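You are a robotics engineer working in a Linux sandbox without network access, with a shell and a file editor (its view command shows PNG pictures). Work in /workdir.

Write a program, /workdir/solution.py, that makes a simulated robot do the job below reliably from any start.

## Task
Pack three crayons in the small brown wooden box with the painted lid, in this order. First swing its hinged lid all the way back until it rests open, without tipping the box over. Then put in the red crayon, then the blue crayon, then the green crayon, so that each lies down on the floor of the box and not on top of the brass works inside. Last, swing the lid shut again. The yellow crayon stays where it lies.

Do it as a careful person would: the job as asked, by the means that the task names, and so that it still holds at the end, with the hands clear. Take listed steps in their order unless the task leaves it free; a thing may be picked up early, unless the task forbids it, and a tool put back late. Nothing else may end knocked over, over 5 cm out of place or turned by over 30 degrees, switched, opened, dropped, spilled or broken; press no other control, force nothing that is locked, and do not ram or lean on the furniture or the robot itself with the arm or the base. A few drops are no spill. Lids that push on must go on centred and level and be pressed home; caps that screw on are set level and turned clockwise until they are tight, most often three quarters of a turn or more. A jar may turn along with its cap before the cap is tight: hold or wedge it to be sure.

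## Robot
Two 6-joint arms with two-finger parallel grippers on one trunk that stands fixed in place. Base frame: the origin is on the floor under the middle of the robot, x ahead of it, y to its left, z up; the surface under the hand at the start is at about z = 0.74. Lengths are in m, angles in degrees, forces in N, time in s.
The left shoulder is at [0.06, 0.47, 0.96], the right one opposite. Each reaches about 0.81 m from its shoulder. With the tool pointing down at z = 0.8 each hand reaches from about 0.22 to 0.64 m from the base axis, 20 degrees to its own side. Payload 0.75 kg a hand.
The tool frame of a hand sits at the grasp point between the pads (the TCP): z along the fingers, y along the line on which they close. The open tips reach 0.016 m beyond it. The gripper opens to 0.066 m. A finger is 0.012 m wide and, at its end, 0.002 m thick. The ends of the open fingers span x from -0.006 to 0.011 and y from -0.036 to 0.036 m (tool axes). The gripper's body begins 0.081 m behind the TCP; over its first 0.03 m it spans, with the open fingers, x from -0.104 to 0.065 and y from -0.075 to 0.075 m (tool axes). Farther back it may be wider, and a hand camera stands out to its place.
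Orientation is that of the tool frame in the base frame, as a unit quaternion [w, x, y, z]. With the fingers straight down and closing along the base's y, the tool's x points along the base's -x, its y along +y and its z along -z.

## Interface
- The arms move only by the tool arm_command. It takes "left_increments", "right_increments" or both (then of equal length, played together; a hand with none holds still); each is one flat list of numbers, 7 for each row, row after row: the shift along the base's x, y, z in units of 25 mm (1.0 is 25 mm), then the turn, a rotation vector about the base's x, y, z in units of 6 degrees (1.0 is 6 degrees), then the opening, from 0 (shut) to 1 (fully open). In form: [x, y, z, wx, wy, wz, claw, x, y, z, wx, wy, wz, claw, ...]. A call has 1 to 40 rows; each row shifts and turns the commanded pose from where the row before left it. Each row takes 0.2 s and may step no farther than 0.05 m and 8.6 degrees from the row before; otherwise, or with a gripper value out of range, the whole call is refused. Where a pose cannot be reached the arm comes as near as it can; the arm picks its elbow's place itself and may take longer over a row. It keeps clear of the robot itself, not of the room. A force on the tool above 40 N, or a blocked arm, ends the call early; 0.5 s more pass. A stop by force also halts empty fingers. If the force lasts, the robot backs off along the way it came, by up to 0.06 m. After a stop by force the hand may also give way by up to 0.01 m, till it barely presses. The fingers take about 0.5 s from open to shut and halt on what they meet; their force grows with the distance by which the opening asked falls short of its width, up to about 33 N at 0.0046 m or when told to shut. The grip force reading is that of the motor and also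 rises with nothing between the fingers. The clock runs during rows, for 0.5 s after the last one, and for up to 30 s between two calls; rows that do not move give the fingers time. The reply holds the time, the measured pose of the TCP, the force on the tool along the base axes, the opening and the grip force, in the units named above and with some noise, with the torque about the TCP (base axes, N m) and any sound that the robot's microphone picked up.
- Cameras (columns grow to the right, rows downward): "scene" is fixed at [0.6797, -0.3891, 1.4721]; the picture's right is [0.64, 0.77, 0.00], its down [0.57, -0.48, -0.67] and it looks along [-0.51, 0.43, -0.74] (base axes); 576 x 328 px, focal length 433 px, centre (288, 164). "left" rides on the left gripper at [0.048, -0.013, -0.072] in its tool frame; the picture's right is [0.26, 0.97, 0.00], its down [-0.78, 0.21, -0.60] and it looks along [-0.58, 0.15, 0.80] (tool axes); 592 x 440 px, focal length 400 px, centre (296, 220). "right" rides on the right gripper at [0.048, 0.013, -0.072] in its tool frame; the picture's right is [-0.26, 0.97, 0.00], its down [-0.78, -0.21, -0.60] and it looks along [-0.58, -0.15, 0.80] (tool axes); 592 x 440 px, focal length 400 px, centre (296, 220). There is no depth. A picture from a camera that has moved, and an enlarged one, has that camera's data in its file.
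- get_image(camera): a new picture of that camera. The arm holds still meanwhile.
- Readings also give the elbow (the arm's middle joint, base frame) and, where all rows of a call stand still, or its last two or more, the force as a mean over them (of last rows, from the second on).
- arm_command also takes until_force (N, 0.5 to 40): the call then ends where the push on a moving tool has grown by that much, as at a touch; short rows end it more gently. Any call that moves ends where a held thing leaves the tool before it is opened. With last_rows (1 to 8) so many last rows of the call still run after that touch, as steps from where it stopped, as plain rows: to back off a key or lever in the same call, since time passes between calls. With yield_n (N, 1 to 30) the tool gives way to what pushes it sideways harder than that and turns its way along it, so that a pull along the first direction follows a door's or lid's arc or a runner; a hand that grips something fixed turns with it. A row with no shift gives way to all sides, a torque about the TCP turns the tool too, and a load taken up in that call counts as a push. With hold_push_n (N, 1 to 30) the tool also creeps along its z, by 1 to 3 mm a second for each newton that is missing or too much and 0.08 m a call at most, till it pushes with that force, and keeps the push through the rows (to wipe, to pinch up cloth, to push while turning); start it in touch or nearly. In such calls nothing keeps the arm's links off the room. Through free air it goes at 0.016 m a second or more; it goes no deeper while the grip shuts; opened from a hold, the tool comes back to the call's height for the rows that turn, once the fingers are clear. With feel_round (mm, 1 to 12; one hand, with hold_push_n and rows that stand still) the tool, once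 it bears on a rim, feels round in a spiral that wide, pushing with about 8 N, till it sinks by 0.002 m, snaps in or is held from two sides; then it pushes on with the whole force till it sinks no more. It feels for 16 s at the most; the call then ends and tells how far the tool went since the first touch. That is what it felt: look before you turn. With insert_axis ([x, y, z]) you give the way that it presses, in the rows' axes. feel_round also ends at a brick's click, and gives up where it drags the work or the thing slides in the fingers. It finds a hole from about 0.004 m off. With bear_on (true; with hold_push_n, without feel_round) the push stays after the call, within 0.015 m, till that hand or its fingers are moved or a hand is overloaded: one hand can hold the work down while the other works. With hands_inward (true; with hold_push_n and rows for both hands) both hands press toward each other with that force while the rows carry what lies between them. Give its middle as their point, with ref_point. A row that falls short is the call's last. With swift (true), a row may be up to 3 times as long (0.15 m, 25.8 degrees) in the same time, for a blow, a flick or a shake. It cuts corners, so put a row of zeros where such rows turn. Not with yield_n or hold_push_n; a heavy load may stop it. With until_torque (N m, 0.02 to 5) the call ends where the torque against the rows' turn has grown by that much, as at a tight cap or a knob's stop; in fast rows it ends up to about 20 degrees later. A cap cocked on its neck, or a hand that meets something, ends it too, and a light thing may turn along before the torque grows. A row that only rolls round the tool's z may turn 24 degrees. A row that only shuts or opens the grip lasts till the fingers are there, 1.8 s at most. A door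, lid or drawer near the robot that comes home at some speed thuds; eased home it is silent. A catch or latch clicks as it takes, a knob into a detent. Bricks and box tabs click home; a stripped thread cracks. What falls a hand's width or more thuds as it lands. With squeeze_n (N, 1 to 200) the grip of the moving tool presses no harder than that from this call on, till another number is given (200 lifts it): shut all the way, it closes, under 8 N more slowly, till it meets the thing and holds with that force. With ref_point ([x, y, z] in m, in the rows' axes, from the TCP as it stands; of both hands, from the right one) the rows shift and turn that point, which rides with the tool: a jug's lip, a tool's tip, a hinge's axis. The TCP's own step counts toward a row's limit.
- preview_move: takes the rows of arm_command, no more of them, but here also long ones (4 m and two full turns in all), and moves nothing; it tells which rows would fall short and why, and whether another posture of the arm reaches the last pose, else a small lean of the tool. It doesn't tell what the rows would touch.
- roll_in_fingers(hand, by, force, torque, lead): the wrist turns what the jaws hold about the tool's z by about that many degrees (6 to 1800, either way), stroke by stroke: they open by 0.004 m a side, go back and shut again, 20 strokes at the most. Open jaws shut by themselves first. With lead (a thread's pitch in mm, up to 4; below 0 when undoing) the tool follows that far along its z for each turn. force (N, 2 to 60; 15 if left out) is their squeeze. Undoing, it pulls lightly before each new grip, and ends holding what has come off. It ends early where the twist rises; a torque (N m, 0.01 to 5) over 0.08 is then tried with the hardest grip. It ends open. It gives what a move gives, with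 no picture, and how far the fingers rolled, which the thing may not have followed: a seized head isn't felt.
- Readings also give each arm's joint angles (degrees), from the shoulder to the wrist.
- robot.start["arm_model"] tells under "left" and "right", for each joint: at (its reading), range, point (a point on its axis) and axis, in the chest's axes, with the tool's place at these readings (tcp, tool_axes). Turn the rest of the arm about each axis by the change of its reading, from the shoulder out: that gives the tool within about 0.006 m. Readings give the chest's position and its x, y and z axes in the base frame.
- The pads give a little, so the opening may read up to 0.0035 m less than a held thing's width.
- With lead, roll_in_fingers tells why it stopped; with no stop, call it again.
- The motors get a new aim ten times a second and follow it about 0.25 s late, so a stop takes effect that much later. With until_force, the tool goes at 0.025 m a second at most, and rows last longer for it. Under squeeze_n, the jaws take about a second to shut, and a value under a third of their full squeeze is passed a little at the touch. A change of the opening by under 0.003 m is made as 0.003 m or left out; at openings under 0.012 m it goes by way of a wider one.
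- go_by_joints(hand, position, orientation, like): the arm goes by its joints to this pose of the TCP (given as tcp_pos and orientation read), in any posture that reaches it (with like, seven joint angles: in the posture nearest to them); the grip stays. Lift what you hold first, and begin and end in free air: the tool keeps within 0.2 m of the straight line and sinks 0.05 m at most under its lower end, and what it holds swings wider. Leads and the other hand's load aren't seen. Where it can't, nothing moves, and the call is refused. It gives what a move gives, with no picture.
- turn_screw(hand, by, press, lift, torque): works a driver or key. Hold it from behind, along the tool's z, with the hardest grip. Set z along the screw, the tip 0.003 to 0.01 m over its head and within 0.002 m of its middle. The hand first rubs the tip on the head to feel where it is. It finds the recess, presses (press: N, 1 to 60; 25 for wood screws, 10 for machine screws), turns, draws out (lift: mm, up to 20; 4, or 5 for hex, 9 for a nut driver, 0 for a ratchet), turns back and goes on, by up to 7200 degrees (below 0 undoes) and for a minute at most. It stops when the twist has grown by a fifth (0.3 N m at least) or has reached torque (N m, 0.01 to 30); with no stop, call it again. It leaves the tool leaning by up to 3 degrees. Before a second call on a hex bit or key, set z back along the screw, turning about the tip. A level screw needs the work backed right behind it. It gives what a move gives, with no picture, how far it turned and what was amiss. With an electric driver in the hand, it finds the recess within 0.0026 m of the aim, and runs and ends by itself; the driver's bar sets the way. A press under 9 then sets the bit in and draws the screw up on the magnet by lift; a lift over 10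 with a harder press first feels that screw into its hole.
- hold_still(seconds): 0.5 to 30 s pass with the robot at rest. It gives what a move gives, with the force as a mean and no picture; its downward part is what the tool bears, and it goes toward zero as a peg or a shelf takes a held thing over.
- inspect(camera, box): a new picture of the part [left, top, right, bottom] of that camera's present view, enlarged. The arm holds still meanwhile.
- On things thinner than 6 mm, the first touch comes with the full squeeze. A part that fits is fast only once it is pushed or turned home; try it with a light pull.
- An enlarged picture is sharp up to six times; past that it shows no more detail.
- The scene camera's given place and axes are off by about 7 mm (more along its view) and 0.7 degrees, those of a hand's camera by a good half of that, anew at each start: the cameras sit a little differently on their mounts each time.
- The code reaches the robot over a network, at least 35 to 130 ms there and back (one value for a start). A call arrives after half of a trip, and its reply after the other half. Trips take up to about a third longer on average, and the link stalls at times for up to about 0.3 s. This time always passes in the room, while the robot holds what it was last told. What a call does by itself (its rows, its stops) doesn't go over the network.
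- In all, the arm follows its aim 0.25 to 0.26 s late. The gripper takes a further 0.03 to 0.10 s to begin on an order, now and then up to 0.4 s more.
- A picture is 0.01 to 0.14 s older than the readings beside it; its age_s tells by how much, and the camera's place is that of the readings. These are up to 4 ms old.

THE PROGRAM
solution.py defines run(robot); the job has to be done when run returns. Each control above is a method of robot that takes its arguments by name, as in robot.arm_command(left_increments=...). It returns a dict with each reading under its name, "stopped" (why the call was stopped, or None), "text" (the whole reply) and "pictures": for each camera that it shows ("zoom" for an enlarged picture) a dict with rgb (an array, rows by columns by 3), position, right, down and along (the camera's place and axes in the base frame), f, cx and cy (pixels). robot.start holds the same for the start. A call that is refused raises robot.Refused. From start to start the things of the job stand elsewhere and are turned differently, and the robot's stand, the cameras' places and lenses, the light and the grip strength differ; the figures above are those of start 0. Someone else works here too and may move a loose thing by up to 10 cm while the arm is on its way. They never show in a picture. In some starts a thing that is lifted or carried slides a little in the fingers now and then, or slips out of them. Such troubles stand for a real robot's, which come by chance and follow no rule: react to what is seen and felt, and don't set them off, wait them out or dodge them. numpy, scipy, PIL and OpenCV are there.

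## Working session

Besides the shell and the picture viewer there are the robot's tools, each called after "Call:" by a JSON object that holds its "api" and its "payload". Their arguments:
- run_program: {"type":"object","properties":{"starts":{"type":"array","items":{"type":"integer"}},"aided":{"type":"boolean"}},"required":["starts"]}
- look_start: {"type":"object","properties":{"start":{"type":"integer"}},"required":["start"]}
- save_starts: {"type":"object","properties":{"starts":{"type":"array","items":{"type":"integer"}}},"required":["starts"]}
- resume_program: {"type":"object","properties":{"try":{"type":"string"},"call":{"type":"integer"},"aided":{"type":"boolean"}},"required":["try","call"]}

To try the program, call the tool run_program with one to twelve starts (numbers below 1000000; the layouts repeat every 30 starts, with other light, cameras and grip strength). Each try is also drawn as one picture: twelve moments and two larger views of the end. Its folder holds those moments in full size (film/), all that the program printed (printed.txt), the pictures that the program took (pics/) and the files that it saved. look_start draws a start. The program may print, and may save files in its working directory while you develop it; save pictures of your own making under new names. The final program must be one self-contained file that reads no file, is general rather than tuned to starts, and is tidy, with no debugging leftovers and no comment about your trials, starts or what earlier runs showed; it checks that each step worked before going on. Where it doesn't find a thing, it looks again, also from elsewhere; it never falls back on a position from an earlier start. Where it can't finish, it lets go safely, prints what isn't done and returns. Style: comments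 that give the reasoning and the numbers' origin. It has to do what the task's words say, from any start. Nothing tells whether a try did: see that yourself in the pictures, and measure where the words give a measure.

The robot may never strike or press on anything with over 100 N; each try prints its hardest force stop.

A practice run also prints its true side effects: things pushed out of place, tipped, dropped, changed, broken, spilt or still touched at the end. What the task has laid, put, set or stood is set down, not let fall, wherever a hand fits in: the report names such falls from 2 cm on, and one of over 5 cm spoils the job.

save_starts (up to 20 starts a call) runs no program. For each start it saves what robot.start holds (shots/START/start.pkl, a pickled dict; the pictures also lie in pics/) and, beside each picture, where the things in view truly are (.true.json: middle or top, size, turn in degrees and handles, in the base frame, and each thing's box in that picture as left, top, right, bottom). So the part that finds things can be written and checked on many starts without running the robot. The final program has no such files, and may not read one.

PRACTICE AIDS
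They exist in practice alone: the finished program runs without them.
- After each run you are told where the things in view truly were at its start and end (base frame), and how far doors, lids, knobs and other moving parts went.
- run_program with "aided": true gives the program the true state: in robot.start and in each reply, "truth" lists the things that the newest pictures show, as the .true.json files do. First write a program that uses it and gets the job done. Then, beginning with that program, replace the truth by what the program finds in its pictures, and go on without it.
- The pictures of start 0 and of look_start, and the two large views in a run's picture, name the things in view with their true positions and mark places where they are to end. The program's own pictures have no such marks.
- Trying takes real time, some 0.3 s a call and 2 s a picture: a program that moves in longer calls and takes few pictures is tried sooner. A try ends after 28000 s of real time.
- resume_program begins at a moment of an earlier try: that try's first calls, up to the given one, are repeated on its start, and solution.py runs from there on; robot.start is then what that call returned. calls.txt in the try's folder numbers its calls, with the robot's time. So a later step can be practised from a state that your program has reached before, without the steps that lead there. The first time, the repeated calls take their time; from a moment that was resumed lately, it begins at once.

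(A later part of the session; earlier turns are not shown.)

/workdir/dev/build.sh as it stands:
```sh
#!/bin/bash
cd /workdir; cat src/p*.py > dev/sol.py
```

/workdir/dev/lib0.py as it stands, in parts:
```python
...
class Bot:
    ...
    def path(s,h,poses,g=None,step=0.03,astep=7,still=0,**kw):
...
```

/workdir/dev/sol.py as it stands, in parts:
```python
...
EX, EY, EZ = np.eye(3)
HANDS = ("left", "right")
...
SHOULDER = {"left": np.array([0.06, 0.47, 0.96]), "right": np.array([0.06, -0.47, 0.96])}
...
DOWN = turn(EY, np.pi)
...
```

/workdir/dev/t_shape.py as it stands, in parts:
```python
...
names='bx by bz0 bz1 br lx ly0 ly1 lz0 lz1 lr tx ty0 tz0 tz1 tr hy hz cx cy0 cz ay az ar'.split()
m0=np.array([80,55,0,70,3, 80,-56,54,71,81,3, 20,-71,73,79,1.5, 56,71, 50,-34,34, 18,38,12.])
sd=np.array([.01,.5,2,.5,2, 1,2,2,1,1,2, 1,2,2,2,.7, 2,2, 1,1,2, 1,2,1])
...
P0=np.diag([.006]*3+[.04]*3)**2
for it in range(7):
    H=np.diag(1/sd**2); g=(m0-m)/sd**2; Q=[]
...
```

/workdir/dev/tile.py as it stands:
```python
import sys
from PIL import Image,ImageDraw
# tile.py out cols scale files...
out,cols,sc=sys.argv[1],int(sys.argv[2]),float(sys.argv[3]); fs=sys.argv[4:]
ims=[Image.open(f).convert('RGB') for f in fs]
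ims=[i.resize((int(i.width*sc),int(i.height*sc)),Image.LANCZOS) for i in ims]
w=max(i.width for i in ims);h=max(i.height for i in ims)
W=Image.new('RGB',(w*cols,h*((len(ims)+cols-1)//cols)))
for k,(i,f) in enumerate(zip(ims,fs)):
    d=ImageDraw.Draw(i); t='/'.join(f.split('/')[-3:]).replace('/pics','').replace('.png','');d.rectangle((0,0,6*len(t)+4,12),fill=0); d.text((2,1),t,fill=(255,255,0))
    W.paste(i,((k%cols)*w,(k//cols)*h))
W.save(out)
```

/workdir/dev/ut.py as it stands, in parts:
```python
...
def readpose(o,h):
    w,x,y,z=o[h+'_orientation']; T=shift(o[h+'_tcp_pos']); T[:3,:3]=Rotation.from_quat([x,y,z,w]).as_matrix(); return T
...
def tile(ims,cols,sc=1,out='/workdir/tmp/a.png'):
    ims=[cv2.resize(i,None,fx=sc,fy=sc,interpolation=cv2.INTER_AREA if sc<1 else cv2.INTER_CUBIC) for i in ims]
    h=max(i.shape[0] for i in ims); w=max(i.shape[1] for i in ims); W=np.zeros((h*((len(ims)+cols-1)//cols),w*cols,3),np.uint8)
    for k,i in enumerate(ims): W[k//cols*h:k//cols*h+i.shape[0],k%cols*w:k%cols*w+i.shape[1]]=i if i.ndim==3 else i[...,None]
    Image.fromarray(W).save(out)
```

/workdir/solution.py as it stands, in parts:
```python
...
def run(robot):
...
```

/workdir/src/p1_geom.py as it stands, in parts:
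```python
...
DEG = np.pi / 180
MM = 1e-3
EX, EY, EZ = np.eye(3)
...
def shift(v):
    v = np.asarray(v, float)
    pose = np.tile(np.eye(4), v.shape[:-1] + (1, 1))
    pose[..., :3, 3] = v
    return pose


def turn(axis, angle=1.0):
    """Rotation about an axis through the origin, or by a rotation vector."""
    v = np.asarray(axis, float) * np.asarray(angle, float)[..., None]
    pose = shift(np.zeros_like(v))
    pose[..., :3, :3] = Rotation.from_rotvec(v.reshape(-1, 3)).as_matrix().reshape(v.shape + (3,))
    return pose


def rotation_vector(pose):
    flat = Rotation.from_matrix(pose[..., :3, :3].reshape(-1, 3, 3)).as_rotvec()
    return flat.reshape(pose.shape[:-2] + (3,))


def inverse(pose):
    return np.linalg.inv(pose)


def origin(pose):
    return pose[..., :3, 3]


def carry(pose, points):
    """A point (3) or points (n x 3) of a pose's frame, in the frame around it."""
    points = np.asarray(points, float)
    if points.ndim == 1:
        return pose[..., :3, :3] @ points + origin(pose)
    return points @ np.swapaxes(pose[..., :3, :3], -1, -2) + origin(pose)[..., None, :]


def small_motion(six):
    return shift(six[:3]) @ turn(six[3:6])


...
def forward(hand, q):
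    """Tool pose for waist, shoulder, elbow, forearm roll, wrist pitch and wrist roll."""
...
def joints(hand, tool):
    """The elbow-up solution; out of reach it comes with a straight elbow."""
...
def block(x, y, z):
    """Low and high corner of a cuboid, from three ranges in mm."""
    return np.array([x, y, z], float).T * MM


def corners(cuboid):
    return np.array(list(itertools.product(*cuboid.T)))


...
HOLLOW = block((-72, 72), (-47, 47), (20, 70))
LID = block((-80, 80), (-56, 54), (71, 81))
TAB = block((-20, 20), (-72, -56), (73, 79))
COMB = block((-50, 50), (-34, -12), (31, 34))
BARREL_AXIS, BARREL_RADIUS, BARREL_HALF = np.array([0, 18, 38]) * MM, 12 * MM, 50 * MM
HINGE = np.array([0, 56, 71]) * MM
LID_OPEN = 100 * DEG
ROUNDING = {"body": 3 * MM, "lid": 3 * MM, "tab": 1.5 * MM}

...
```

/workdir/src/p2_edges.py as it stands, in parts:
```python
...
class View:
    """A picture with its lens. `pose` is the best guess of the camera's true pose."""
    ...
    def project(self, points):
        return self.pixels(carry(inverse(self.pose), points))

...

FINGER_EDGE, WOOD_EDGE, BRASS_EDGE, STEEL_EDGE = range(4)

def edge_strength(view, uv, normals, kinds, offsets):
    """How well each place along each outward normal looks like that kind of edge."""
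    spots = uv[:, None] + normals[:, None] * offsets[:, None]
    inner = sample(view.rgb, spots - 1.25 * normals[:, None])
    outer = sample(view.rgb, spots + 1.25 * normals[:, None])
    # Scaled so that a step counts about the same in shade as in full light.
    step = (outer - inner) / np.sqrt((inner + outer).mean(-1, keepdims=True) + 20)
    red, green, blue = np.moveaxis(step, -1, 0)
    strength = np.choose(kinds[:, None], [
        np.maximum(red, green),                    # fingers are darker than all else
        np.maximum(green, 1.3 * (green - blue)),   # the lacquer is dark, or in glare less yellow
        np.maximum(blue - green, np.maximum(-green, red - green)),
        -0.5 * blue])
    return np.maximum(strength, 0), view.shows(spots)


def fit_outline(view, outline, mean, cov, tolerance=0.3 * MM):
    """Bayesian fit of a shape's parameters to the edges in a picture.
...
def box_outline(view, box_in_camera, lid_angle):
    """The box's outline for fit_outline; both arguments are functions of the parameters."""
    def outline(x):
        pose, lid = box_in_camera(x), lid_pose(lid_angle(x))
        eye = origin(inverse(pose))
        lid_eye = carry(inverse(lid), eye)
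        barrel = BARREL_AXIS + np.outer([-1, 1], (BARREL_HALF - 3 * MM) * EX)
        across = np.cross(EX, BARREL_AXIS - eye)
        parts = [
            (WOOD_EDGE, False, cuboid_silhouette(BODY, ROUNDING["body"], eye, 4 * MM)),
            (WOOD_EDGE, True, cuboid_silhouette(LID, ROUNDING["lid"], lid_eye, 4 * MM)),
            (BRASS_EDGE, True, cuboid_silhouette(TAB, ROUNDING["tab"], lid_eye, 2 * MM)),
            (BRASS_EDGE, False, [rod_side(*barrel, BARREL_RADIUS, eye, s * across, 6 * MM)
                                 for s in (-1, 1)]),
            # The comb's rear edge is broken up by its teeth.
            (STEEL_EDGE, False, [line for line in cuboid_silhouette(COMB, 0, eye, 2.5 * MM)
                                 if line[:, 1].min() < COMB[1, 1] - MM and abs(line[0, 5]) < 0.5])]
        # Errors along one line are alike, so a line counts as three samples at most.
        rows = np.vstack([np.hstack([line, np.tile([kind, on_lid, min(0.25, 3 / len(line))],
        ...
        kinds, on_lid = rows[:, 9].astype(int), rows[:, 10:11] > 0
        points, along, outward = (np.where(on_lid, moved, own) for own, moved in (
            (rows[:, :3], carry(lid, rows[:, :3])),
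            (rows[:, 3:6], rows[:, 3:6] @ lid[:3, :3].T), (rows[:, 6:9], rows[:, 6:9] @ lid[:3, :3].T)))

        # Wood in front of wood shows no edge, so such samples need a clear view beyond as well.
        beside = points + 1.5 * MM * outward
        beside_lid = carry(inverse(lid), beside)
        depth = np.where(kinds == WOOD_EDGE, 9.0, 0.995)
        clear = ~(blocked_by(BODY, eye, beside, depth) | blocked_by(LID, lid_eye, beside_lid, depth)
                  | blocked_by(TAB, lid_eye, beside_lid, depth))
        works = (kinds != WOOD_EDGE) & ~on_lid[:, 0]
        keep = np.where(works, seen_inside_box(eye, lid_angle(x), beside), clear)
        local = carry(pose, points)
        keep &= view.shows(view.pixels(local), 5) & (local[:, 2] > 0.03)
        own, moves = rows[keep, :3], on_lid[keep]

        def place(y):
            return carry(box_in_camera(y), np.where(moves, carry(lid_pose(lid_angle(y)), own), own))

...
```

View /workdir/tmp/a.png

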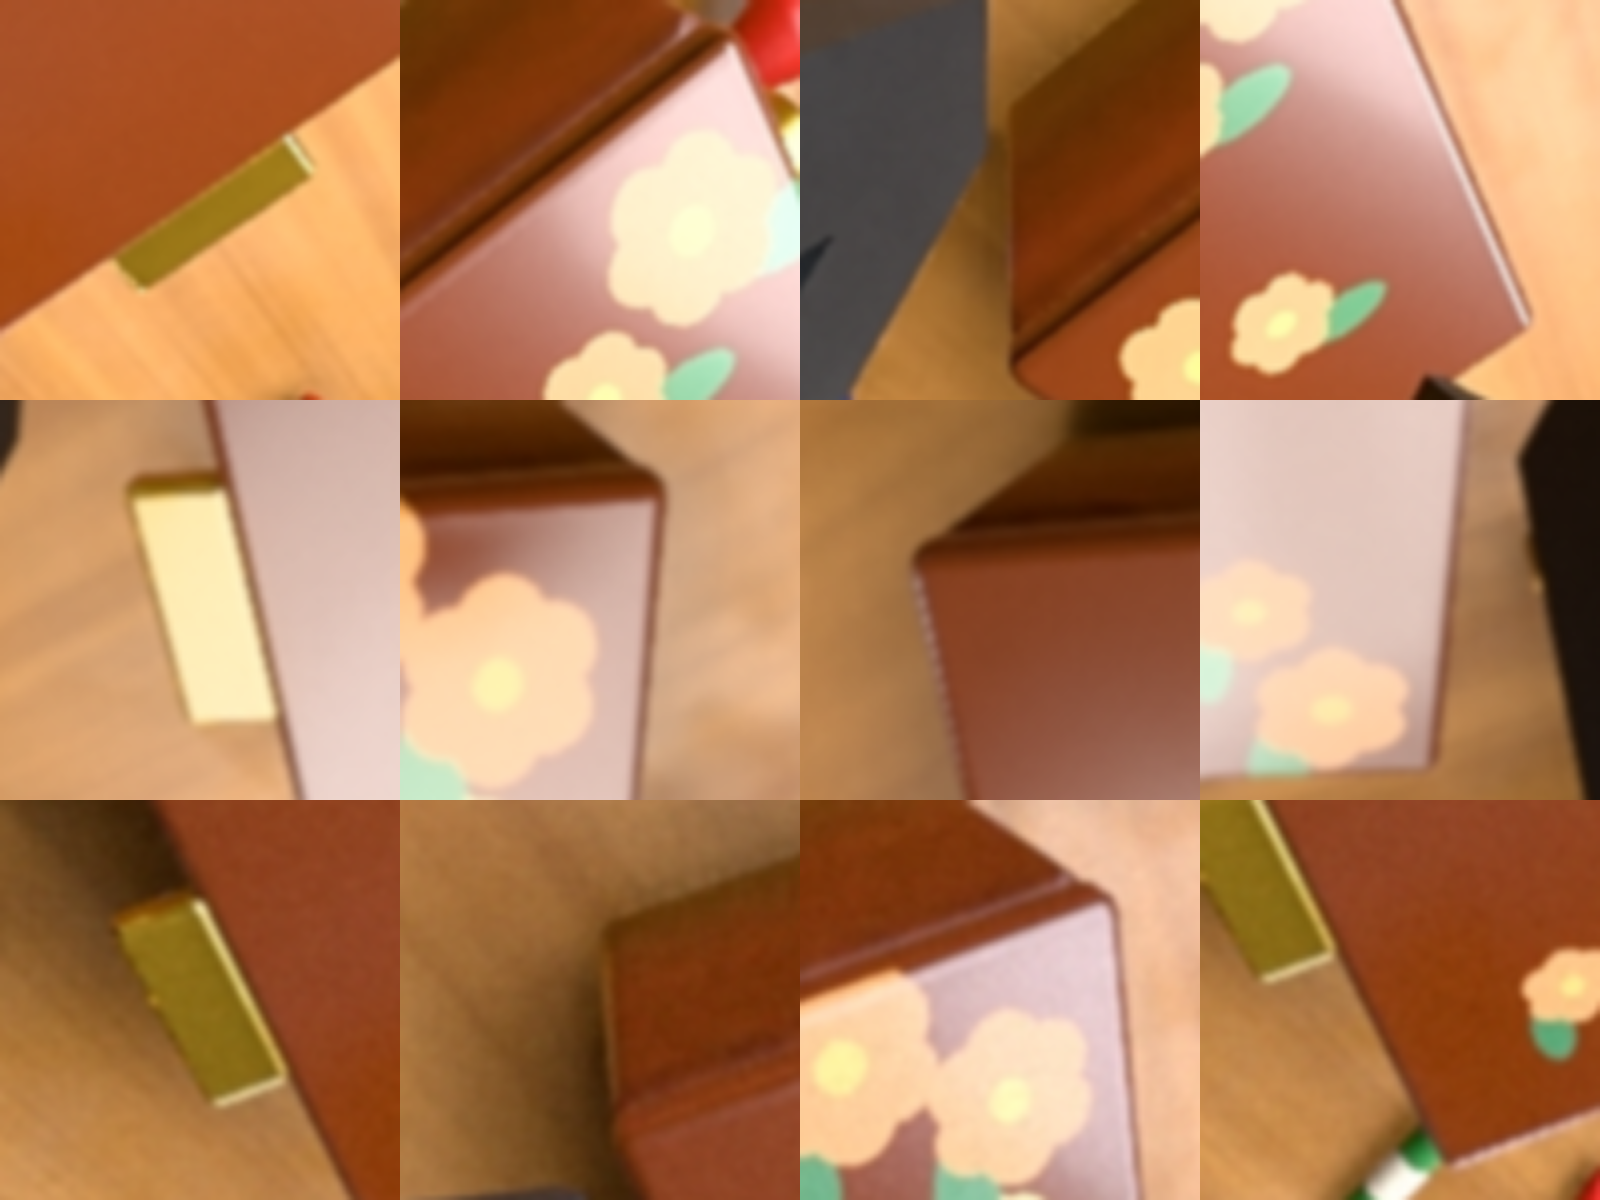

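```bash
cd /workdir && python - <<'E'
s=open('src/p2_edges.py').read()
s=s.replace("FINGER_EDGE, WOOD_EDGE, BRASS_EDGE, STEEL_EDGE = range(4)","FINGER_EDGE, WALL_EDGE, LID_EDGE, BRASS_EDGE, STEEL_EDGE = range(5)")
s=s.replace("""    strength = np.choose(kinds[:, None], [
        np.maximum(red, green),                    # fingers are darker than all else
        np.maximum(green, 1.3 * (green - blue)),   # the lacquer is dark, or in glare less yellow
        np.maximum(blue - green, np.maximum(-green, red - green)),
        -0.5 * blue])""","""    # A shadow keeps the ratio of green to red, so this step ignores it.
    yellower = 2.5 * (green - red * (inner + outer + 10)[..., 1] / (inner + outer + 15)[..., 0])
    strength = np.choose(kinds[:, None], [
        np.maximum(red, green),                    # fingers are darker than all else
        yellower,
        np.maximum(green, 1.3 * (green - blue)),   # the lacquer is dark, or in glare less yellow
        -yellower,
        -0.5 * blue])""")
s=s.replace("(WOOD_EDGE, False,","(WALL_EDGE, False,").replace("(WOOD_EDGE, True,","(LID_EDGE, True,")
s=s.replace("depth = np.where(kinds == WOOD_EDGE, 9.0, 0.995)","wood = (kinds == WALL_EDGE) | (kinds == LID_EDGE)\n        depth = np.where(wood, 9.0, 0.995)").replace("works = (kinds != WOOD_EDGE) & ~on_lid[:, 0]","works = ~wood & ~on_lid[:, 0]")
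open('src/p2_edges.py','w').write(s)
E
dev/build.sh; cd dev; sed -i 's/80,-56,54,71,81,3, 20,-71,73,79,1.5/80,-55,55,71,81,3, 20,-70,73,79,1.5/; s/range(7)/range(5)/' t_shape.py; time python t_shape.py | cut -c1-250 | sed 's/ lag.*//'
```

```text
0.79 0.7 bx=80.0 by=55.2 bz0=-3.0 bz1=70.8 br=5.0 lx=80.4 ly0=-55.4 ly1=55.5 lz0=69.0 lz1=80.1 lr=4.9 tx=19.8 ty0=-68.4 tz0=74.5 tz1=78.5 tr=2.9 hy=56.7 hz=70.1 cx=49.4 cy0=-34.2 cz=35.0 ay=17.2 az=38.1 ar=11.4
0.9 0.85 bx=80.0 by=55.0 bz0=-1.6 bz1=70.3 br=4.9 lx=80.3 ly0=-55.1 ly1=55.5 lz0=69.9 lz1=81.3 lr=4.7 tx=19.6 ty0=-67.9 tz0=76.7 tz1=80.2 tr=3.1 hy=55.2 hz=69.7 cx=49.1 cy0=-34.1 cz=34.2 ay=16.6 az=38.7 ar=10.8
0.91 0.85 bx=80.0 by=54.9 bz0=-0.7 bz1=70.1 br=4.8 lx=80.2 ly0=-55.0 ly1=55.4 lz0=69.3 lz1=81.5 lr=4.3 tx=19.5 ty0=-67.8 tz0=77.2 tz1=80.8 tr=2.9 hy=54.8 hz=69.2 cx=49.1 cy0=-34.2 cz=33.9 ay=15.4 az=41.1 ar=10.6
0.91 0.85 bx=80.0 by=54.8 bz0=-1.1 bz1=70.1 br=4.8 lx=80.1 ly0=-55.0 ly1=55.3 lz0=70.0 lz1=81.1 lr=3.7 tx=19.4 ty0=-67.7 tz0=77.1 tz1=80.4 tr=2.6 hy=54.8 hz=69.2 cx=49.1 cy0=-34.2 cz=33.6 ay=15.8 az=40.0 ar=10.6
0.89 0.86 bx=80.0 by=55.0 bz0=-2.4 bz1=70.4 br=4.7 lx=80.3 ly0=-55.2 ly1=55.5 lz0=69.8 lz1=80.9 lr=4.7 tx=19.5 ty0=-68.0 tz0=76.1 tz1=79.6 tr=3.0 hy=54.7 hz=69.2 cx=49.1 cy0=-34.4 cz=33.6 ay=15.8 az=39.4 ar=10.7
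[0.  0.1 0.7 0.5 0.5 0.1 0.1 0.1 0.8 0.6 0.4 0.1 0.1 0.6 0.6 0.3 0.5 0.6 0.1 0.2 0.7 0.4 1.  0.1]
4 0.91 [ 1.  -2.  -0.1  0.5 -1.7  1.3] q [-54.  30.  55.   0.  95. -54.] dq [-0.7  0.1 -0.1  1.7 -0.5 -1.9]
4 1.00 [ 0.9 -0.9 -0.5  0.3 -1.5  1. ] q [-51.  33.  60.   0.  86. -51.] dq [-0.5 -0.3  0.6  1.4 -1.  -1.6]
4 0.91 [ 1.   1.6  0.4  0.2 -1.2  0.5] q [-47.  28.  72.  -0.  82.  -2.] dq [-0.2 -0.6  0.9  1.  -1.  -0.8]
4 0.86 [-0.  -1.7 -0.7  1.1 -1.9  1.1] q [-48.  20.  72.  -1.  90.  -3.] dq [-1.1 -0.   0.2  2.1 -0.6 -2.2]
4 0.93 [ 2.4  2.  -1.4  0.5 -0.9  0.5] q [-40.  26.  68.  -1.  86.  50.] dq [-0.  -0.1  0.4  0.9 -0.7 -0.7]
4 0.80 [-2.5  2.  -0.2  0.3 -2.   0.8] q [-35.  16.  92.  -5.  56. 102.] dq [-0.7 -1.4  2.3  2.1 -2.5 -2.1]
4 0.74 [-1.5 -1.2 -0.9  0.4 -0.7  0.9] q [-38.   8. 106.  -4.  49.  55.] dq [-0.8 -0.2  0.4  1.5 -0.7 -2.4]
4 0.94 [-1.  -3.2 -0.4  0.6 -1.4  0.4] q [-48.  -2. 113.   1.  50.  -3.] dq [-1.4  0.1  0.1  2.6 -0.6 -2.9]
4 1.00 [-0.7 -2.7 -0.4  0.3 -1.6  0.1] q [-54.   9. 101.   4.  50. -55.] dq [-1.   0.   0.3  2.4 -0.8 -2.2]
4 0.91 [-1.9 -3.7 -2.2  0.7 -2.5  0.4] q [ -54.   18.   85.    5.   58. -101.] dq [-1.6  0.   0.7  3.7 -1.4 -3.1]
4 0.97 [-3.3 -2.6  1.1 -0.7 -1.3 -0.3] q [ -56.    8.  109.   14.   31. -111.] dq [-0.9 -0.4  1.   2.6 -1.5 -2.6]
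4 0.99 [-0.5 -4.9  1.2  0.7 -0.9  0.2] q [ -51.    9.   99.    7.   37. -145.] dq [-1.1  0.6 -1.   2.7  0.6 -2.5]
4 1.00 [ 0.9 -1.  -0.6  0.5 -1.7  0.9] q [-51.  33.  62.  -0.  86. -51.] dq [-0.6 -0.3  0.6  1.7 -1.  -1.6]
4 0.89 [ 0.8 -2.  -1.   1.1 -1.6  1.5] q [-47.  56.  18.  -3. 119. -19.] dq [-0.6  2.  -3.8  1.6  1.5 -1.8]
11 0.87 [-0.5 -1.2  1.7 -2.1  0.7  0.2] q [-48.  32.  52.  -0.  96. -48.] dq [ 0.6 -0.9  1.2 -1.9 -1.5  0.3]
11 0.96 [-0.3 -1.8  2.  -2.1  0.7  0.5] q [-45.  36.  55.  -0.  89. -45.] dq [ 0.6 -0.6  0.7 -2.  -1.   0.2]
11 0.97 [ 0.7 -3.6  2.8 -1.3  1.2  1. ] q [-41.  32.  66.  -1.  84.   5.] dq [ 0.4  0.6 -1.5 -1.8  1.  -0.3]
11 0.97 [-0.1 -4.2  3.7 -1.4  0.8  0.9] q [-41.  23.  66.  -1.  93.   4.] dq [ 0.3  0.4 -1.3 -1.6  0.6 -0.7]
11 0.88 [-1.5  0.2 -0.3 -2.3 -0.2  0.7] q [-34.  32.  60.  -1.  91.  56.] dq [ 0.6 -1.6  2.8 -1.8 -2.6  0.1]
11 0.78 [-5.6 -1.5  0.2 -1.7 -1.7  1.4] q [-30.  20.  86.  -4.  59. 107.] dq [-0.5 -2.1  3.7 -0.2 -4.1 -1.7]
11 0.93 [ 0.3 -1.6  5.2 -1.2  0.8  1.5] q [-32.  11. 101.  -5.  50.  60.] dq [ 0.3 -0.2 -0.7 -1.3  0.9 -0.9]
11 0.99 [-0.2 -1.9  3.3 -1.6  0.4  0.8] q [-41.   1. 110.  -1.  50.   5.] dq [ 0.4 -0.4  0.  -1.6 -0.3  0.2]
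11 0.88 [-0.5 -1.6  2.  -2.   0.3  1. ] q [-48.  11.  99.   3.  50. -49.] dq [ 0.4 -0.6  0.7 -1.6 -1.4 -0.1]
11 0.93 [ 0.3 -1.4  4.2 -2.   1.   0.6] q [-49.  20.  82.   5.  59. -96.] dq [ 0.7 -0.4 -0.1 -2.4 -0.4  0.6]
11 0.81 [-0.3 -0.4  5.3 -1.7  1.   0.5] q [ -51.   10.  108.   15.   31. -107.] dq [ 0.6 -0.7 -0.1 -3.2 -0.1  1.9]
11 0.85 [-0.7 -0.8  3.1 -1.8  0.1  0.8] q [ -46.   12.   96.    8.   39. -141.] dq [ 0.2 -0.6  0.7 -1.1 -1.3 -0.5]
11 0.95 [-0.6 -1.8  2.1 -2.1  0.7  0.5] q [-45.  36.  56.  -0.  88. -45.] dq [ 0.6 -0.7  0.9 -2.  -1.1  0.1]
11 0.84 [ 0.5 -3.5  4.2 -2.3 -0.4  0.5] q [-42.  57.  15.  -3. 117. -20.] dq [ 0.3 -3.3  5.5 -1.5 -4.1 -0.3]
22 0.73 [ 3.7  1.  -2.4  2.1 -0.6  4.2] q [-54.  24.  66.   0.  91. -54.] dq [-0.2  1.4 -1.8  1.6  1.8 -4.4]
22 0.81 [ 2.9  2.7 -1.4  1.5 -0.5  3.9] q [-51.  27.  70.   0.  83. -51.] dq [-0.1  0.7 -0.9  1.3  1.1 -4.2]
22 0.86 [-1.  -0.9 -2.9  3.  -2.2  3.8] q [-47.  23.  80.  -1.  79.  -2.] dq [-1.7  0.7 -0.4  3.5  0.6 -6.3]
22 0.82 [ 4.6 -0.5  1.5  2.6  0.2  4.1] q [-48.  14.  80.  -1.  88.  -3.] dq [-0.2  2.1 -3.3  1.4  3.2 -4.4]
22 0.93 [4.3 0.9 0.2 2.5 0.7 3.7] q [-40.  21.  77.  -1.  83.  50.] dq [-0.1  2.1 -3.2  1.3  3.2 -4. ]
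22 0.86 [ 2.7  0.9 -1.8  1.1  1.6  3.4] q [-34.  11.  99.  -5.  54. 103.] dq [-0.1  1.3 -1.9  1.3  2.3 -4.2]
22 0.76 [ 3.5  1.3 -1.1  1.3  0.8  2.2] q [-38.   3. 112.  -5.  47.  55.] dq [-0.1  1.1 -1.5  1.7  1.7 -3.3]
22 0.95 [ 2.  -1.9  0.2  1.9  0.9  3.6] q [-48.  -6. 118.   0.  49.  -3.] dq [-1.   1.6 -2.3  2.5  2.8 -5.7]
22 0.85 [ 3.6  0.7 -2.1  1.1  0.8  3.4] q [-55.   5. 107.   5.  48. -57.] dq [-0.1  1.2 -1.5  1.3  1.9 -4.1]
22 0.86 [ 4.2  1.7 -1.4  0.6  1.   3.7] q [ -55.   13.   91.    5.   56. -102.] dq [ 0.2  1.  -1.5  0.7  1.8 -3.6]
22 0.83 [ 1.2  0.3 -5.4  0.3 -0.   2.7] q [ -58.    3.  114.   16.   31. -115.] dq [-0.7  0.9 -0.   3.7  0.4 -6. ]
22 0.91 [ 2.8 -2.6 -2.9  0.9  1.6  3.1] q [ -52.    5.  105.    8.   36. -147.] dq [-0.5  1.7 -2.4  1.7  2.9 -4.5]
22 0.79 [ 3.   2.4 -1.5  1.7 -0.3  4.2] q [-51.  27.  71.   0.  82. -52.] dq [-0.1  0.9 -1.2  1.3  1.4 -4.4]
22 0.79 [ 0.4  1.4 -2.4  3.2 -1.   4.2] q [-46.  57.  17.  -2. 123.  -4.] dq [-0.4  3.1 -5.3  1.7  3.8 -4.3]
11 0.76 [-4.  -2.1 -1.7 -1.7 -1.1  0.5] q [-42.  31.  71.  -0.  78. -18.] dq [-0.3 -1.6  3.1 -0.5 -3.4 -0.7]
11 0.86 [-2.  -2.1 -3.3 -2.  -1.1  1.3] q [-43.  14. 107.   1.  40. -19.] dq [-0.3 -0.5  2.1 -0.  -3.7 -1.8]
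11 0.78 [ 0.6 -5.3  6.2 -0.4  1.4  0.6] q [-46.  26.  81.   2.  63. -67.] dq [ 0.1  0.9 -2.8 -1.3  2.6 -0. ]
11 0.98 [-1.1 -1.8  0.5 -1.7 -0.2  0.5] q [ -44.   42.   54.    2.   81. -110.] dq [ 0.2 -1.1  1.9 -1.1 -2.1 -0.3]
11 0.82 [-1.7  0.   1.3 -2.  -0.5  0.6] q [ -46.   21.   95.    5.   42. -115.] dq [ 0.2 -1.1  1.9 -1.  -2.6 -0.2]
11 0.82 [-0.7 -2.4  1.5 -0.8 -0.4  0.8] q [ -42.   22.   87.    3.   47. -153.] dq [-0.3 -0.3  0.4  0.2 -0.9 -1.3]
11 0.96 [ 0.1 -4.3 -0.4 -0.2  0.1  0.6] q [ -41.   40.   58.    1.   74. -152.] dq [-0.3  0.7 -1.2 -0.1  0.4 -0.9]
real	1m2.605s
user	1m5.827s
sys	0m0.708s
```

```bash
cd /workdir && ls runs/009_start11/pics/*.png runs/004_start8/pics/*.png && python dev/tile.py tmp/a.png 3 0.8 $(ls runs/009_start11/pics/*.png | tail -9)
```

```text
runs/004_start8/pics/000_left.png
runs/004_start8/pics/000_right.png
runs/004_start8/pics/000_scene.png
runs/004_start8/pics/001_zoom.png
runs/004_start8/pics/002_zoom.png
runs/004_start8/pics/003_zoom.png
runs/004_start8/pics/005_left.png
runs/004_start8/pics/007_left.png
runs/004_start8/pics/008_zoom.png
runs/004_start8/pics/015_zoom.png
runs/009_start11/pics/040_scene.png
runs/009_start11/pics/043_left.png
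runs/009_start11/pics/046_left.png
runs/009_start11/pics/048_left.png
runs/009_start11/pics/049_zoom.png
runs/009_start11/pics/055_left.png
runs/009_start11/pics/056_zoom.png
runs/009_start11/pics/058_left.png
runs/009_start11/pics/059_zoom.png
runs/009_start11/pics/061_scene.png
runs/009_start11/pics/063_left.png
runs/009_start11/pics/068_left.png
runs/009_start11/pics/071_zoom.png
runs/009_start11/pics/072_scene.png
runs/009_start11/pics/075_left.png
runs/009_start11/pics/078_left.png
runs/009_start11/pics/081_left.png
runs/009_start11/pics/082_zoom.png
runs/009_start11/pics/087_left.png
runs/009_start11/pics/088_zoom.png
runs/009_start11/pics/090_left.png
runs/009_start11/pics/091_zoom.png
runs/009_start11/pics/093_scene.png
runs/009_start11/pics/095_left.png
runs/009_start11/pics/100_left.png
runs/009_start11/pics/103_zoom.png
runs/009_start11/pics/104_scene.png
runs/009_start11/pics/107_left.png
runs/009_start11/pics/109_left.png
runs/009_start11/pics/112_left.png
runs/009_start11/pics/113_zoom.png
runs/009_start11/pics/118_left.png
runs/009_start11/pics/119_zoom.png
runs/009_start11/pics/122_left.png
runs/009_start11/pics/123_zoom.png
runs/009_start11/pics/124_scene.png
runs/009_start11/pics/126_left.png
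runs/009_start11/pics/131_left.png
runs/009_start11/pics/133_zoom.png
runs/009_start11/pics/134_scene.png
```

View /workdir/tmp/a.png

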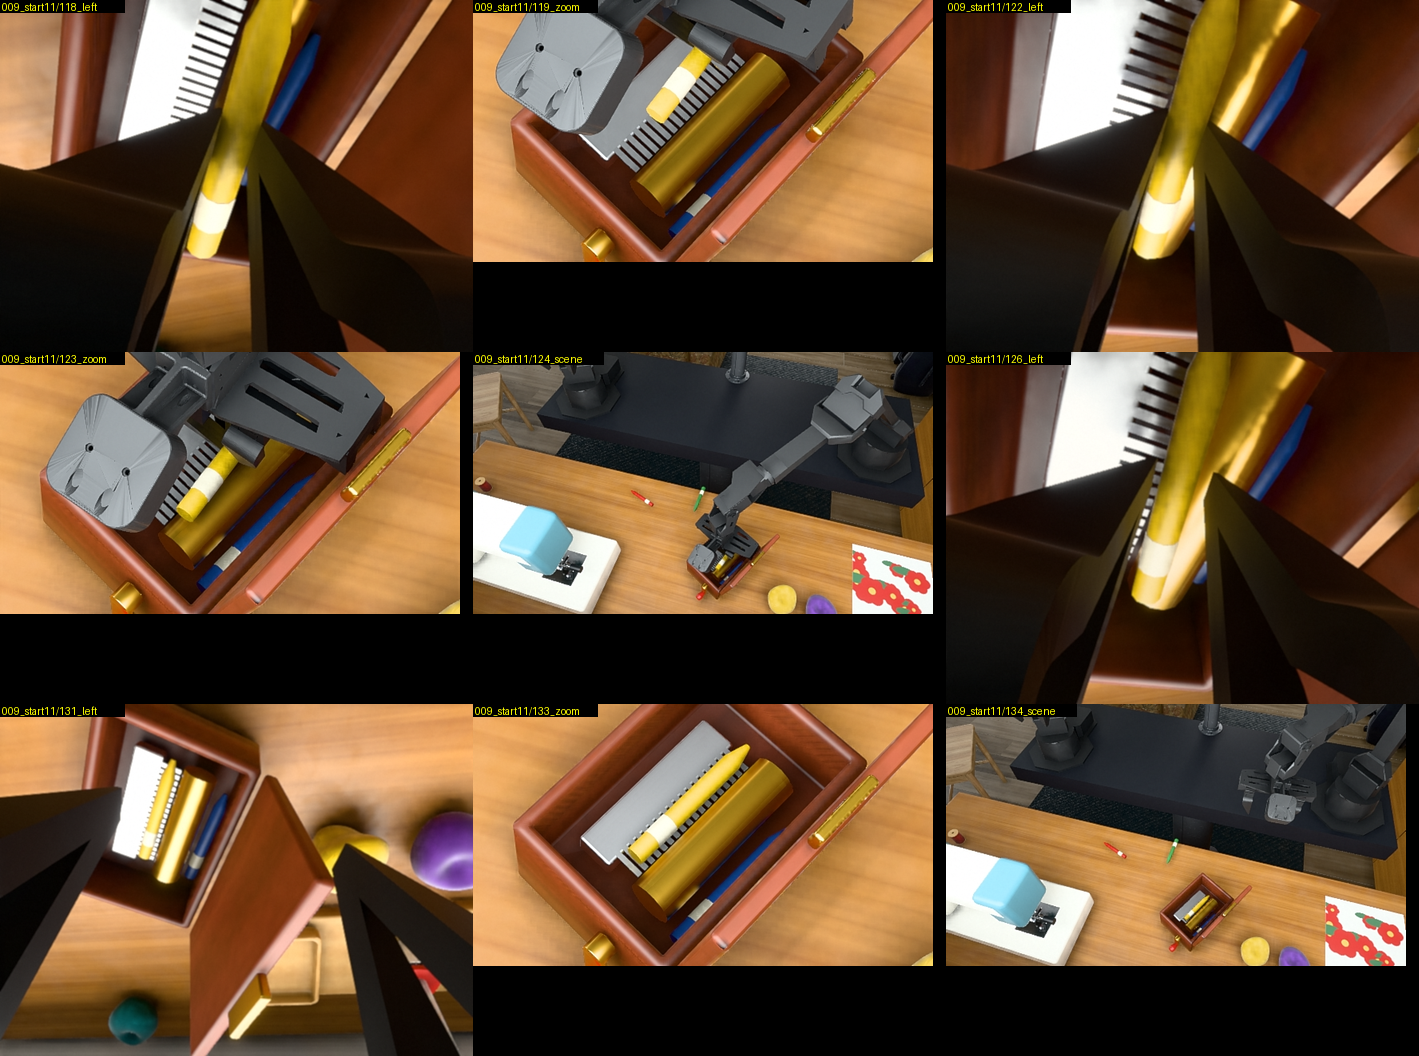

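```bash
cd /workdir && python - <<'E'
s=open('src/p1_geom.py').read()
s=s.replace("LID = block((-80, 80), (-56, 54), (71, 81))","LID = block((-80.2, 80.2), (-55.2, 55.3), (70.5, 81))")
s=s.replace("TAB = block((-20, 20), (-72, -56), (73, 79))","TAB = block((-19.6, 19.6), (-68.2, -55), (74, 79.5))")
s=s.replace("COMB = block((-50, 50), (-34, -12), (31, 34))","COMB = block((-49.3, 49.3), (-34.2, -12), (31, 34))")
s=s.replace("np.array([0, 18, 38]) * MM, 12 * MM, 50 * MM","np.array([0, 16.5, 39]) * MM, 11 * MM, 50 * MM")
s=s.replace("HINGE = np.array([0, 56, 71]) * MM","HINGE = np.array([0, 55.2, 69.8]) * MM")
s=s.replace('{"body": 3 * MM, "lid": 3 * MM, "tab": 1.5 * MM}','{"body": 4 * MM, "lid": 4.2 * MM, "tab": 2.4 * MM}')
open('src/p1_geom.py','w').write(s)
E
dev/build.sh; cd dev; cat > t_err.py <<'E'
from ut import *
R=pickle.load(open('/workdir/tmp/reg0.pkl','rb'))
P0=np.diag([.01]*3+[.06]*3)**2; D={}
def six(T2,T): return np.r_[origin(T2)-origin(T),rotation_vector(T2@inverse(T))]
G={4:[0,-1.5,0,.5,-1.5,.8],11:[0,-2,3,-1.8,.5,.8],22:[3,0,-2,1.5,.5,3.5]}
for i,(s,lid,v,T,T2,M,Tb,Tc,C) in enumerate(R):
    f=lambda x: inverse(shift(x[:3]+origin(T))@turn(x[3:6])@shift(-origin(T))@T@M)@Tb
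    ol=box_outline(v,f,lambda x:lid*DEG); P0=np.diag([.004]*3+[.02]*3)**2; m0=np.array(G[s])*([MM]*3+[DEG]*3)
    x,C,q,n=fit_outline(v,ol,m0,P0); L=np.linalg.inv(C)-np.linalg.inv(P0)*.999; x=np.linalg.solve(L,np.linalg.inv(C)@x-np.linalg.inv(P0)@m0*.999)
    print(f'{q:.2f}',end=' ')
    qq=joints('left',T); J=lambda g,n=6: np.array([six(g(1e-6*e),g(0*e))/1e-6 for e in np.eye(n)]).T
    D.setdefault(s,[]).append(dict(x=x,C=np.linalg.inv(L),base=np.eye(6),tool=J(lambda e:T@small_motion(e)),joint=J(lambda e:forward('left',qq+e)),mount=J(lambda e:T@M@small_motion(e)@inverse(M)),box=J(lambda e:Tb@shift([e[0],e[1],0])@turn(EZ,e[2])@inverse(Tb)@T,3)))
print()
from scipy.linalg import block_diag
S=dict(base=[.004]*3+[.04]*3,tool=[.004]*3+[.04]*3,joint=[.02]*3+[.04]*3,mount=[.0005]*3+[.004]*3,box=[.0005,.0005,.006])
for mods in (['base'],['tool'],['joint'],['joint','base'],['base','tool'],['joint','base','tool']):
  for loc in (.3,.6,1,1.5):
    o=[]
    for s,d in D.items():
        x=np.concatenate([e['x'] for e in d]); K=block_diag(*[e['C']*2+np.diag([.001]*3+[.005]*3)**2*loc**2 for e in d])
        for m in mods+['mount','box']: A=np.vstack([e[m] for e in d])*S[m]; K=K+A@A.T
        c=x@np.linalg.solve(K,x); o+=[c/len(x),c+np.linalg.slogdet(K)[1]]
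        if mods==['joint'] and loc==.6: A=np.vstack([e['joint'] for e in d])*S['joint']; print(s,((A.T@np.linalg.solve(K,x))*S['joint']/DEG).round(2))
    print(mods,loc,np.round(o,1),round(sum(o[1::2])))
E
python t_err.py
```

```text
0.96 0.94 0.89 0.83 0.87 0.84 0.82 0.91 0.94 0.80 0.94 0.91 0.93 0.84 0.97 0.92 0.89 0.96 0.69 0.87 0.92 0.93 0.83 0.96 0.94 0.75 0.91 0.69 0.77 0.92 0.77 0.76 0.94 0.81 0.77 0.89 0.71 0.87 0.66 0.92 0.87 0.79 0.79 0.60 0.81 0.97 0.82 0.89 0.98 
['base'] 0.3 [   2.5 -745.6    4.9 -854.3    4.6 -585.7] -2186
['base'] 0.6 [    1.5  -798.2     2.5 -1101.4     2.7  -706.1] -2606
['base'] 1 [    0.9  -812.7     1.4 -1184.4     1.7  -755.3] -2752
['base'] 1.5 [    0.5  -806.3     0.8 -1200.5     1.1  -771.8] -2779
['tool'] 0.3 [   9.5 -165.     9.5 -289.9    8.7 -246.5] -701
['tool'] 0.6 [   4.5 -554.1    4.7 -829.4    5.3 -494.5] -1878
['tool'] 1 [    2.4  -685.4     2.7 -1022.9     3.5  -610.7] -2319
['tool'] 1.5 [    1.4  -733.9     1.6 -1100.8     2.3  -677.3] -2512
['joint'] 0.3 [    0.6  -907.5     3.3 -1054.6     1.7  -821. ] -2783
4 [-0.79  0.03  0.03  1.88 -0.45 -1.7 ]
11 [ 0.25 -0.87  1.1  -1.26 -1.46  0.34]
22 [-0.16  0.73 -0.62  1.37  1.05 -3.35]
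['joint'] 0.6 [    0.4  -887.1     1.9 -1177.2     1.2  -827.6] -2892
['joint'] 1 [    0.3  -858.9     1.1 -1213.8     0.9  -816.9] -2890
['joint'] 1.5 [    0.2  -829.3     0.7 -1211.7     0.7  -801.2] -2842
['joint', 'base'] 0.3 [    0.5  -895.9     2.9 -1088.9     1.6  -813.3] -2798
['joint', 'base'] 0.6 [    0.3  -876.8     1.6 -1191.4     1.1  -819.4] -2888
['joint', 'base'] 1 [    0.2  -849.6     1.  -1216.      0.9  -810.1] -2876
['joint', 'base'] 1.5 [    0.2  -820.8     0.6 -1207.7     0.6  -795.7] -2824
['base', 'tool'] 0.3 [   1.1 -848.5    4.3 -911.5    2.4 -743.9] -2504
['base', 'tool'] 0.6 [    0.6  -852.5     2.2 -1118.      1.5  -787.4] -2758
['base', 'tool'] 1 [    0.4  -835.2     1.3 -1182.      1.1  -791.5] -2809
['base', 'tool'] 1.5 [    0.3  -811.5     0.8 -1190.5     0.8  -783.9] -2786
['joint', 'base', 'tool'] 0.3 [    0.4  -883.1     2.8 -1080.8     1.4  -808.5] -2772
['joint', 'base', 'tool'] 0.6 [    0.3  -864.6     1.6 -1175.9     1.   -812.8] -2853
['joint', 'base', 'tool'] 1 [    0.2  -838.      1.  -1200.2     0.8  -802.6] -2841
['joint', 'base', 'tool'] 1.5 [    0.2  -809.6     0.6 -1193.      0.6  -787.1] -2790
```

```bash
cd /workdir
cd dev && cat > t_grip.py <<'E'
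from ut import *
PARTS=[block((-32,32),(-62,62),(-112,-81)),block((-104,-50),(-23,23),(-125,-75)),block((-60,25),(-30,30),(-200,-100)),block((30,65),(-30,30),(-100,-70))]
def wire(im,v,T,c,col):
    P=v.project(carry(T,corners(c)))
    for i in range(8):
        for b in(1,2,4):
            if not i&b: cv2.line(im,tuple((P[i]*16).astype(int)),tuple((P[i|b]*16).astype(int)),col,1,cv2.LINE_AA,4)
ims=[]
for run in('004_start8','004_start15'):
    s=int(run.split('start')[1]); st=pickle.load(open(f'/workdir/shots/{s}/start.pkl','rb'))
    for n in ('001','002','003'):
        j=json.load(open(f'/workdir/runs/{run}/pics/{n}_zoom.json')); j['rgb']=np.array(Image.open(f'/workdir/runs/{run}/pics/{n}_zoom.png').convert('RGB'))
        if n=='001': print(j.keys())
        try: v=View(j,'scene')
        except KeyError: print({k:x for k,x in j.items() if k!='rgb'}); raise
        im=np.clip(255*(j['rgb']/255)**.6,0,255).astype(np.uint8)
        for h in HANDS:
            for c,col in zip(PARTS,[(255,0,0),(0,255,0),(0,255,255),(255,0,255)]): wire(im,v,readpose(st,h),c,col)
            cv2.circle(im,tuple(v.project(carry(readpose(st,h),[0.003,.033,.016])).astype(int)),3,(255,255,0))
        ims.append(im)
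tile(ims,3)
E
python t_grip.py
```

```text
dict_keys(['position', 'right', 'down', 'along', 'f', 'cx', 'cy', 'age_s', 'rgb'])
dict_keys(['position', 'right', 'down', 'along', 'f', 'cx', 'cy', 'age_s', 'rgb'])
```

View /workdir/tmp/a.png

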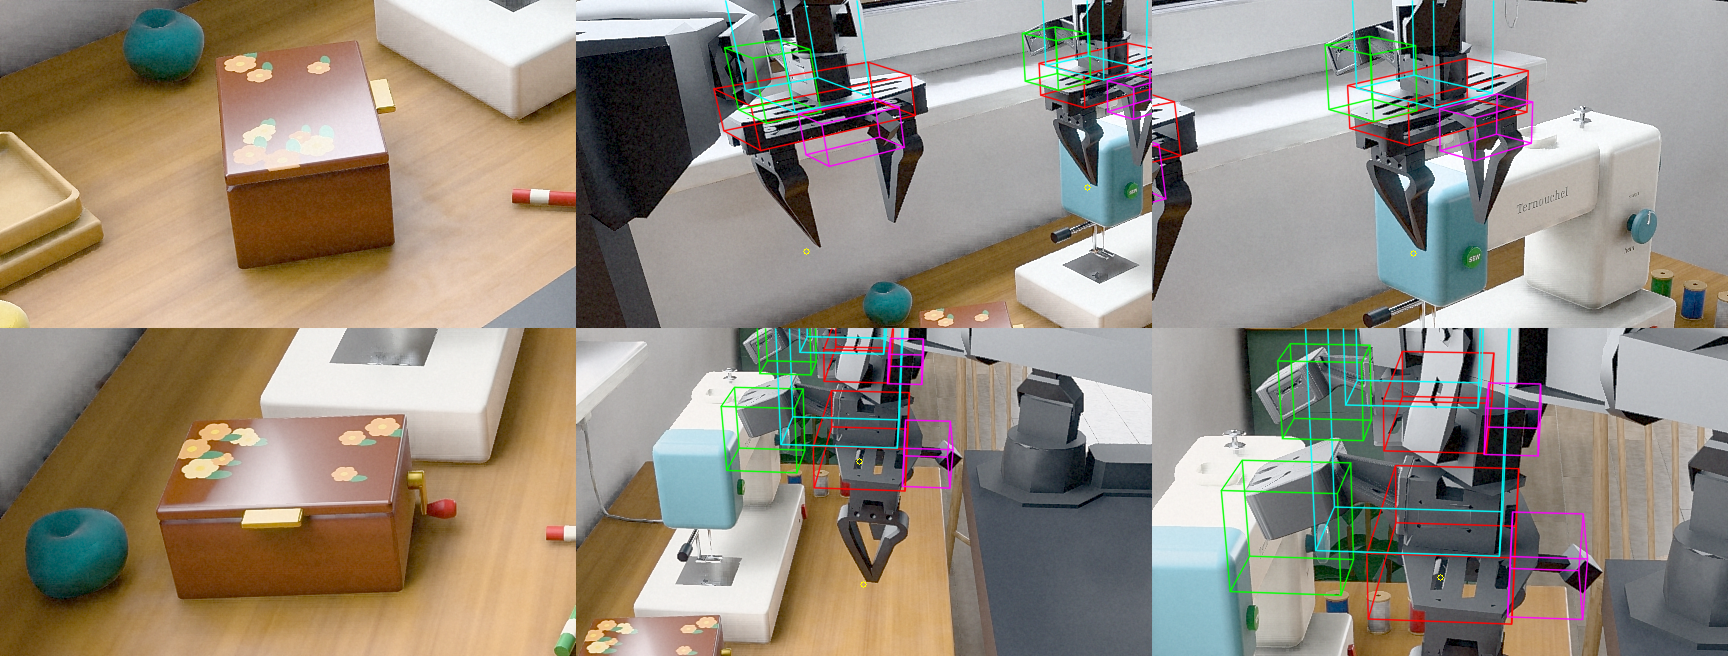

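```bash
cd /workdir && cp solution.py dev/exp009.py && cat solution.py && cat > solution.py <<'E'
import sys; sys.path.insert(0,'/workdir/dev')
from ut import *
def run(robot):
    rng=np.random.default_rng(int(robot.start['left_tcp_pos'][0]*1e4)); log=[]
    for h,s in (('right',-1),('left',1)):
        T=readpose(robot.start,h); 
        st={'aim':T}
        def go(q,tag,n=None,still=0):
            q0=joints(h,st['aim']); n=n or max(1,int(np.ceil(np.abs(q-q0).sum()/DEG/5))); rows=[]
            for k in range(1,n+1):
                P=forward(h,q0+(q-q0)*k/n); rows+=[*((origin(P)-origin(st['aim']))/.025),*(rotation_vector(P@inverse(st['aim']))/DEG/6),1.]; st['aim']=P
            o=robot.arm_command(**{h+'_increments':[float(x) for x in rows]+[0,0,0,0,0,0,1]*still})
            log.append((h,tag,o['time'],q,joints(h,readpose(o,h)),o[h+'_contact_force'],o[h+'_joint angles']))
            if o['stopped'] or 'reach' in o['text']: print(o['stopped'],tag)
        for r,z,t,tw in ((.55,.90,0,0),(.66,.90,30,60),(.40,.90,-10,-90)):
            W=shift(SHOULDER[h]*[1,1,0])@turn(EZ,-s*(55 if h=='right' else 35)*DEG)
            qb=joints(h,W@shift([r,0,z])@turn(EY,-t*DEG)@DOWN@turn(EZ,tw*DEG))
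            go(qb,'big')
            for i in range(14):
                q=qb+rng.uniform(-1,1,6)*np.array([2,3,4,4,4,4])*DEG
                go(q,'step')
                if i%5==0: go(q,'wait',still=4); go(q,'wait2',still=14)
        go(joints(h,shift([.3,s*.3,1.06])@DOWN),'big')
    pickle.dump(log,open('log.pkl','wb'))
E
```

```text
import sys; sys.path.insert(0,'/workdir/dev')
from lib0 import *
def run(robot):
    robot.start.update(robot.hold_still(seconds=0.5)); robot.start['pictures']=robot.get_image(camera='scene')['pictures']
    b=Bot(robot); c,B=np.array([0.487,0.118,0.74]),Rz(-25*D)
    h='left'
    def sync(P,Q):
        x,y,z,w=Rot.from_matrix(Q).as_quat()
        b.o=robot.go_by_joints(hand=h,position=list(map(float,P)),orientation=[w,x,y,z]); b.cmd[h]=(np.array(P),Q); print('gbj',b.o['time'],b.o[h+'_tcp_pos'],P)
    def report():
        o=robot.get_image(camera='scene')
        print('  CR',[(np.round(B.T@(t['centre']-c)*1000),t['yaw'],t['tilt'],t['foot_top_z']) for t in o['truth'] if t['name']=='wax crayon'])
    tip=np.array([0.002,0,0.011])
    for (x,y,yaw),off,gam,beta,tgt in [((0.288,0.188,8),0.03,25,22,(0.03,0.040,0.046)),((0.3,-0.005,-91),0,0,22,(0,0.040,0.05)),((0.38,0.27,90),0,0,10,(0,-0.015,0.048))]:
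        Q=Rz((yaw-90)*D)@DOWN
        if Q[0,0]>0.5: Q=Rz(np.pi)@Q
        P=np.array([x,y,0.745])-Q@(tip+[off,0,0])
        sync(P+[0,0,0.2],Q)
        b.go(h,P+[0,0,0.04],Q,g=0.7,still=1); b.pic(h)
        b.go(h,P+[0,0,-0.014],Q,step=0.008,still=2); b.pic(h)
        b.path(h,[],g=0,still=1,squeeze_n=15); b.pic(h); b.zoom(P,0.06)
        b.go(h,P+[0,0,0.25],Q)
        Q=B@Rx(beta*D)@Ry(-gam*D)@DOWN
        P=c+B@tgt-Q@tip
        b.go(h,P+B@[0,-0.06,0.17],Q)
        b.path(h,[(P+B@[0,-0.01,0.07],Q)],step=0.01,still=2); b.pic(h); b.zoom(c+[0,0,0.04],0.07)
        b.path(h,[(P+B@[0,0,0.04],Q),(P-[0,0,0.005],Q)],step=0.005,still=3); b.pic(h); b.zoom(c+[0,0,0.04],0.07); report()
        b.path(h,[],g=0.25,still=3);b.pic(h)
        b.go(h,P+B@[0,-0.06,0.17],Q,step=0.015); b.path(h,[],g=1,still=1)
        b.go(h,c+B@[-0.08,0.02,0.22],B@DOWN);b.pic(h)
        b.go(h,[0.3,0.2,1.0],DOWN); b.zoom(c+[0,0,0.04],0.07); report()
    b.save()
```

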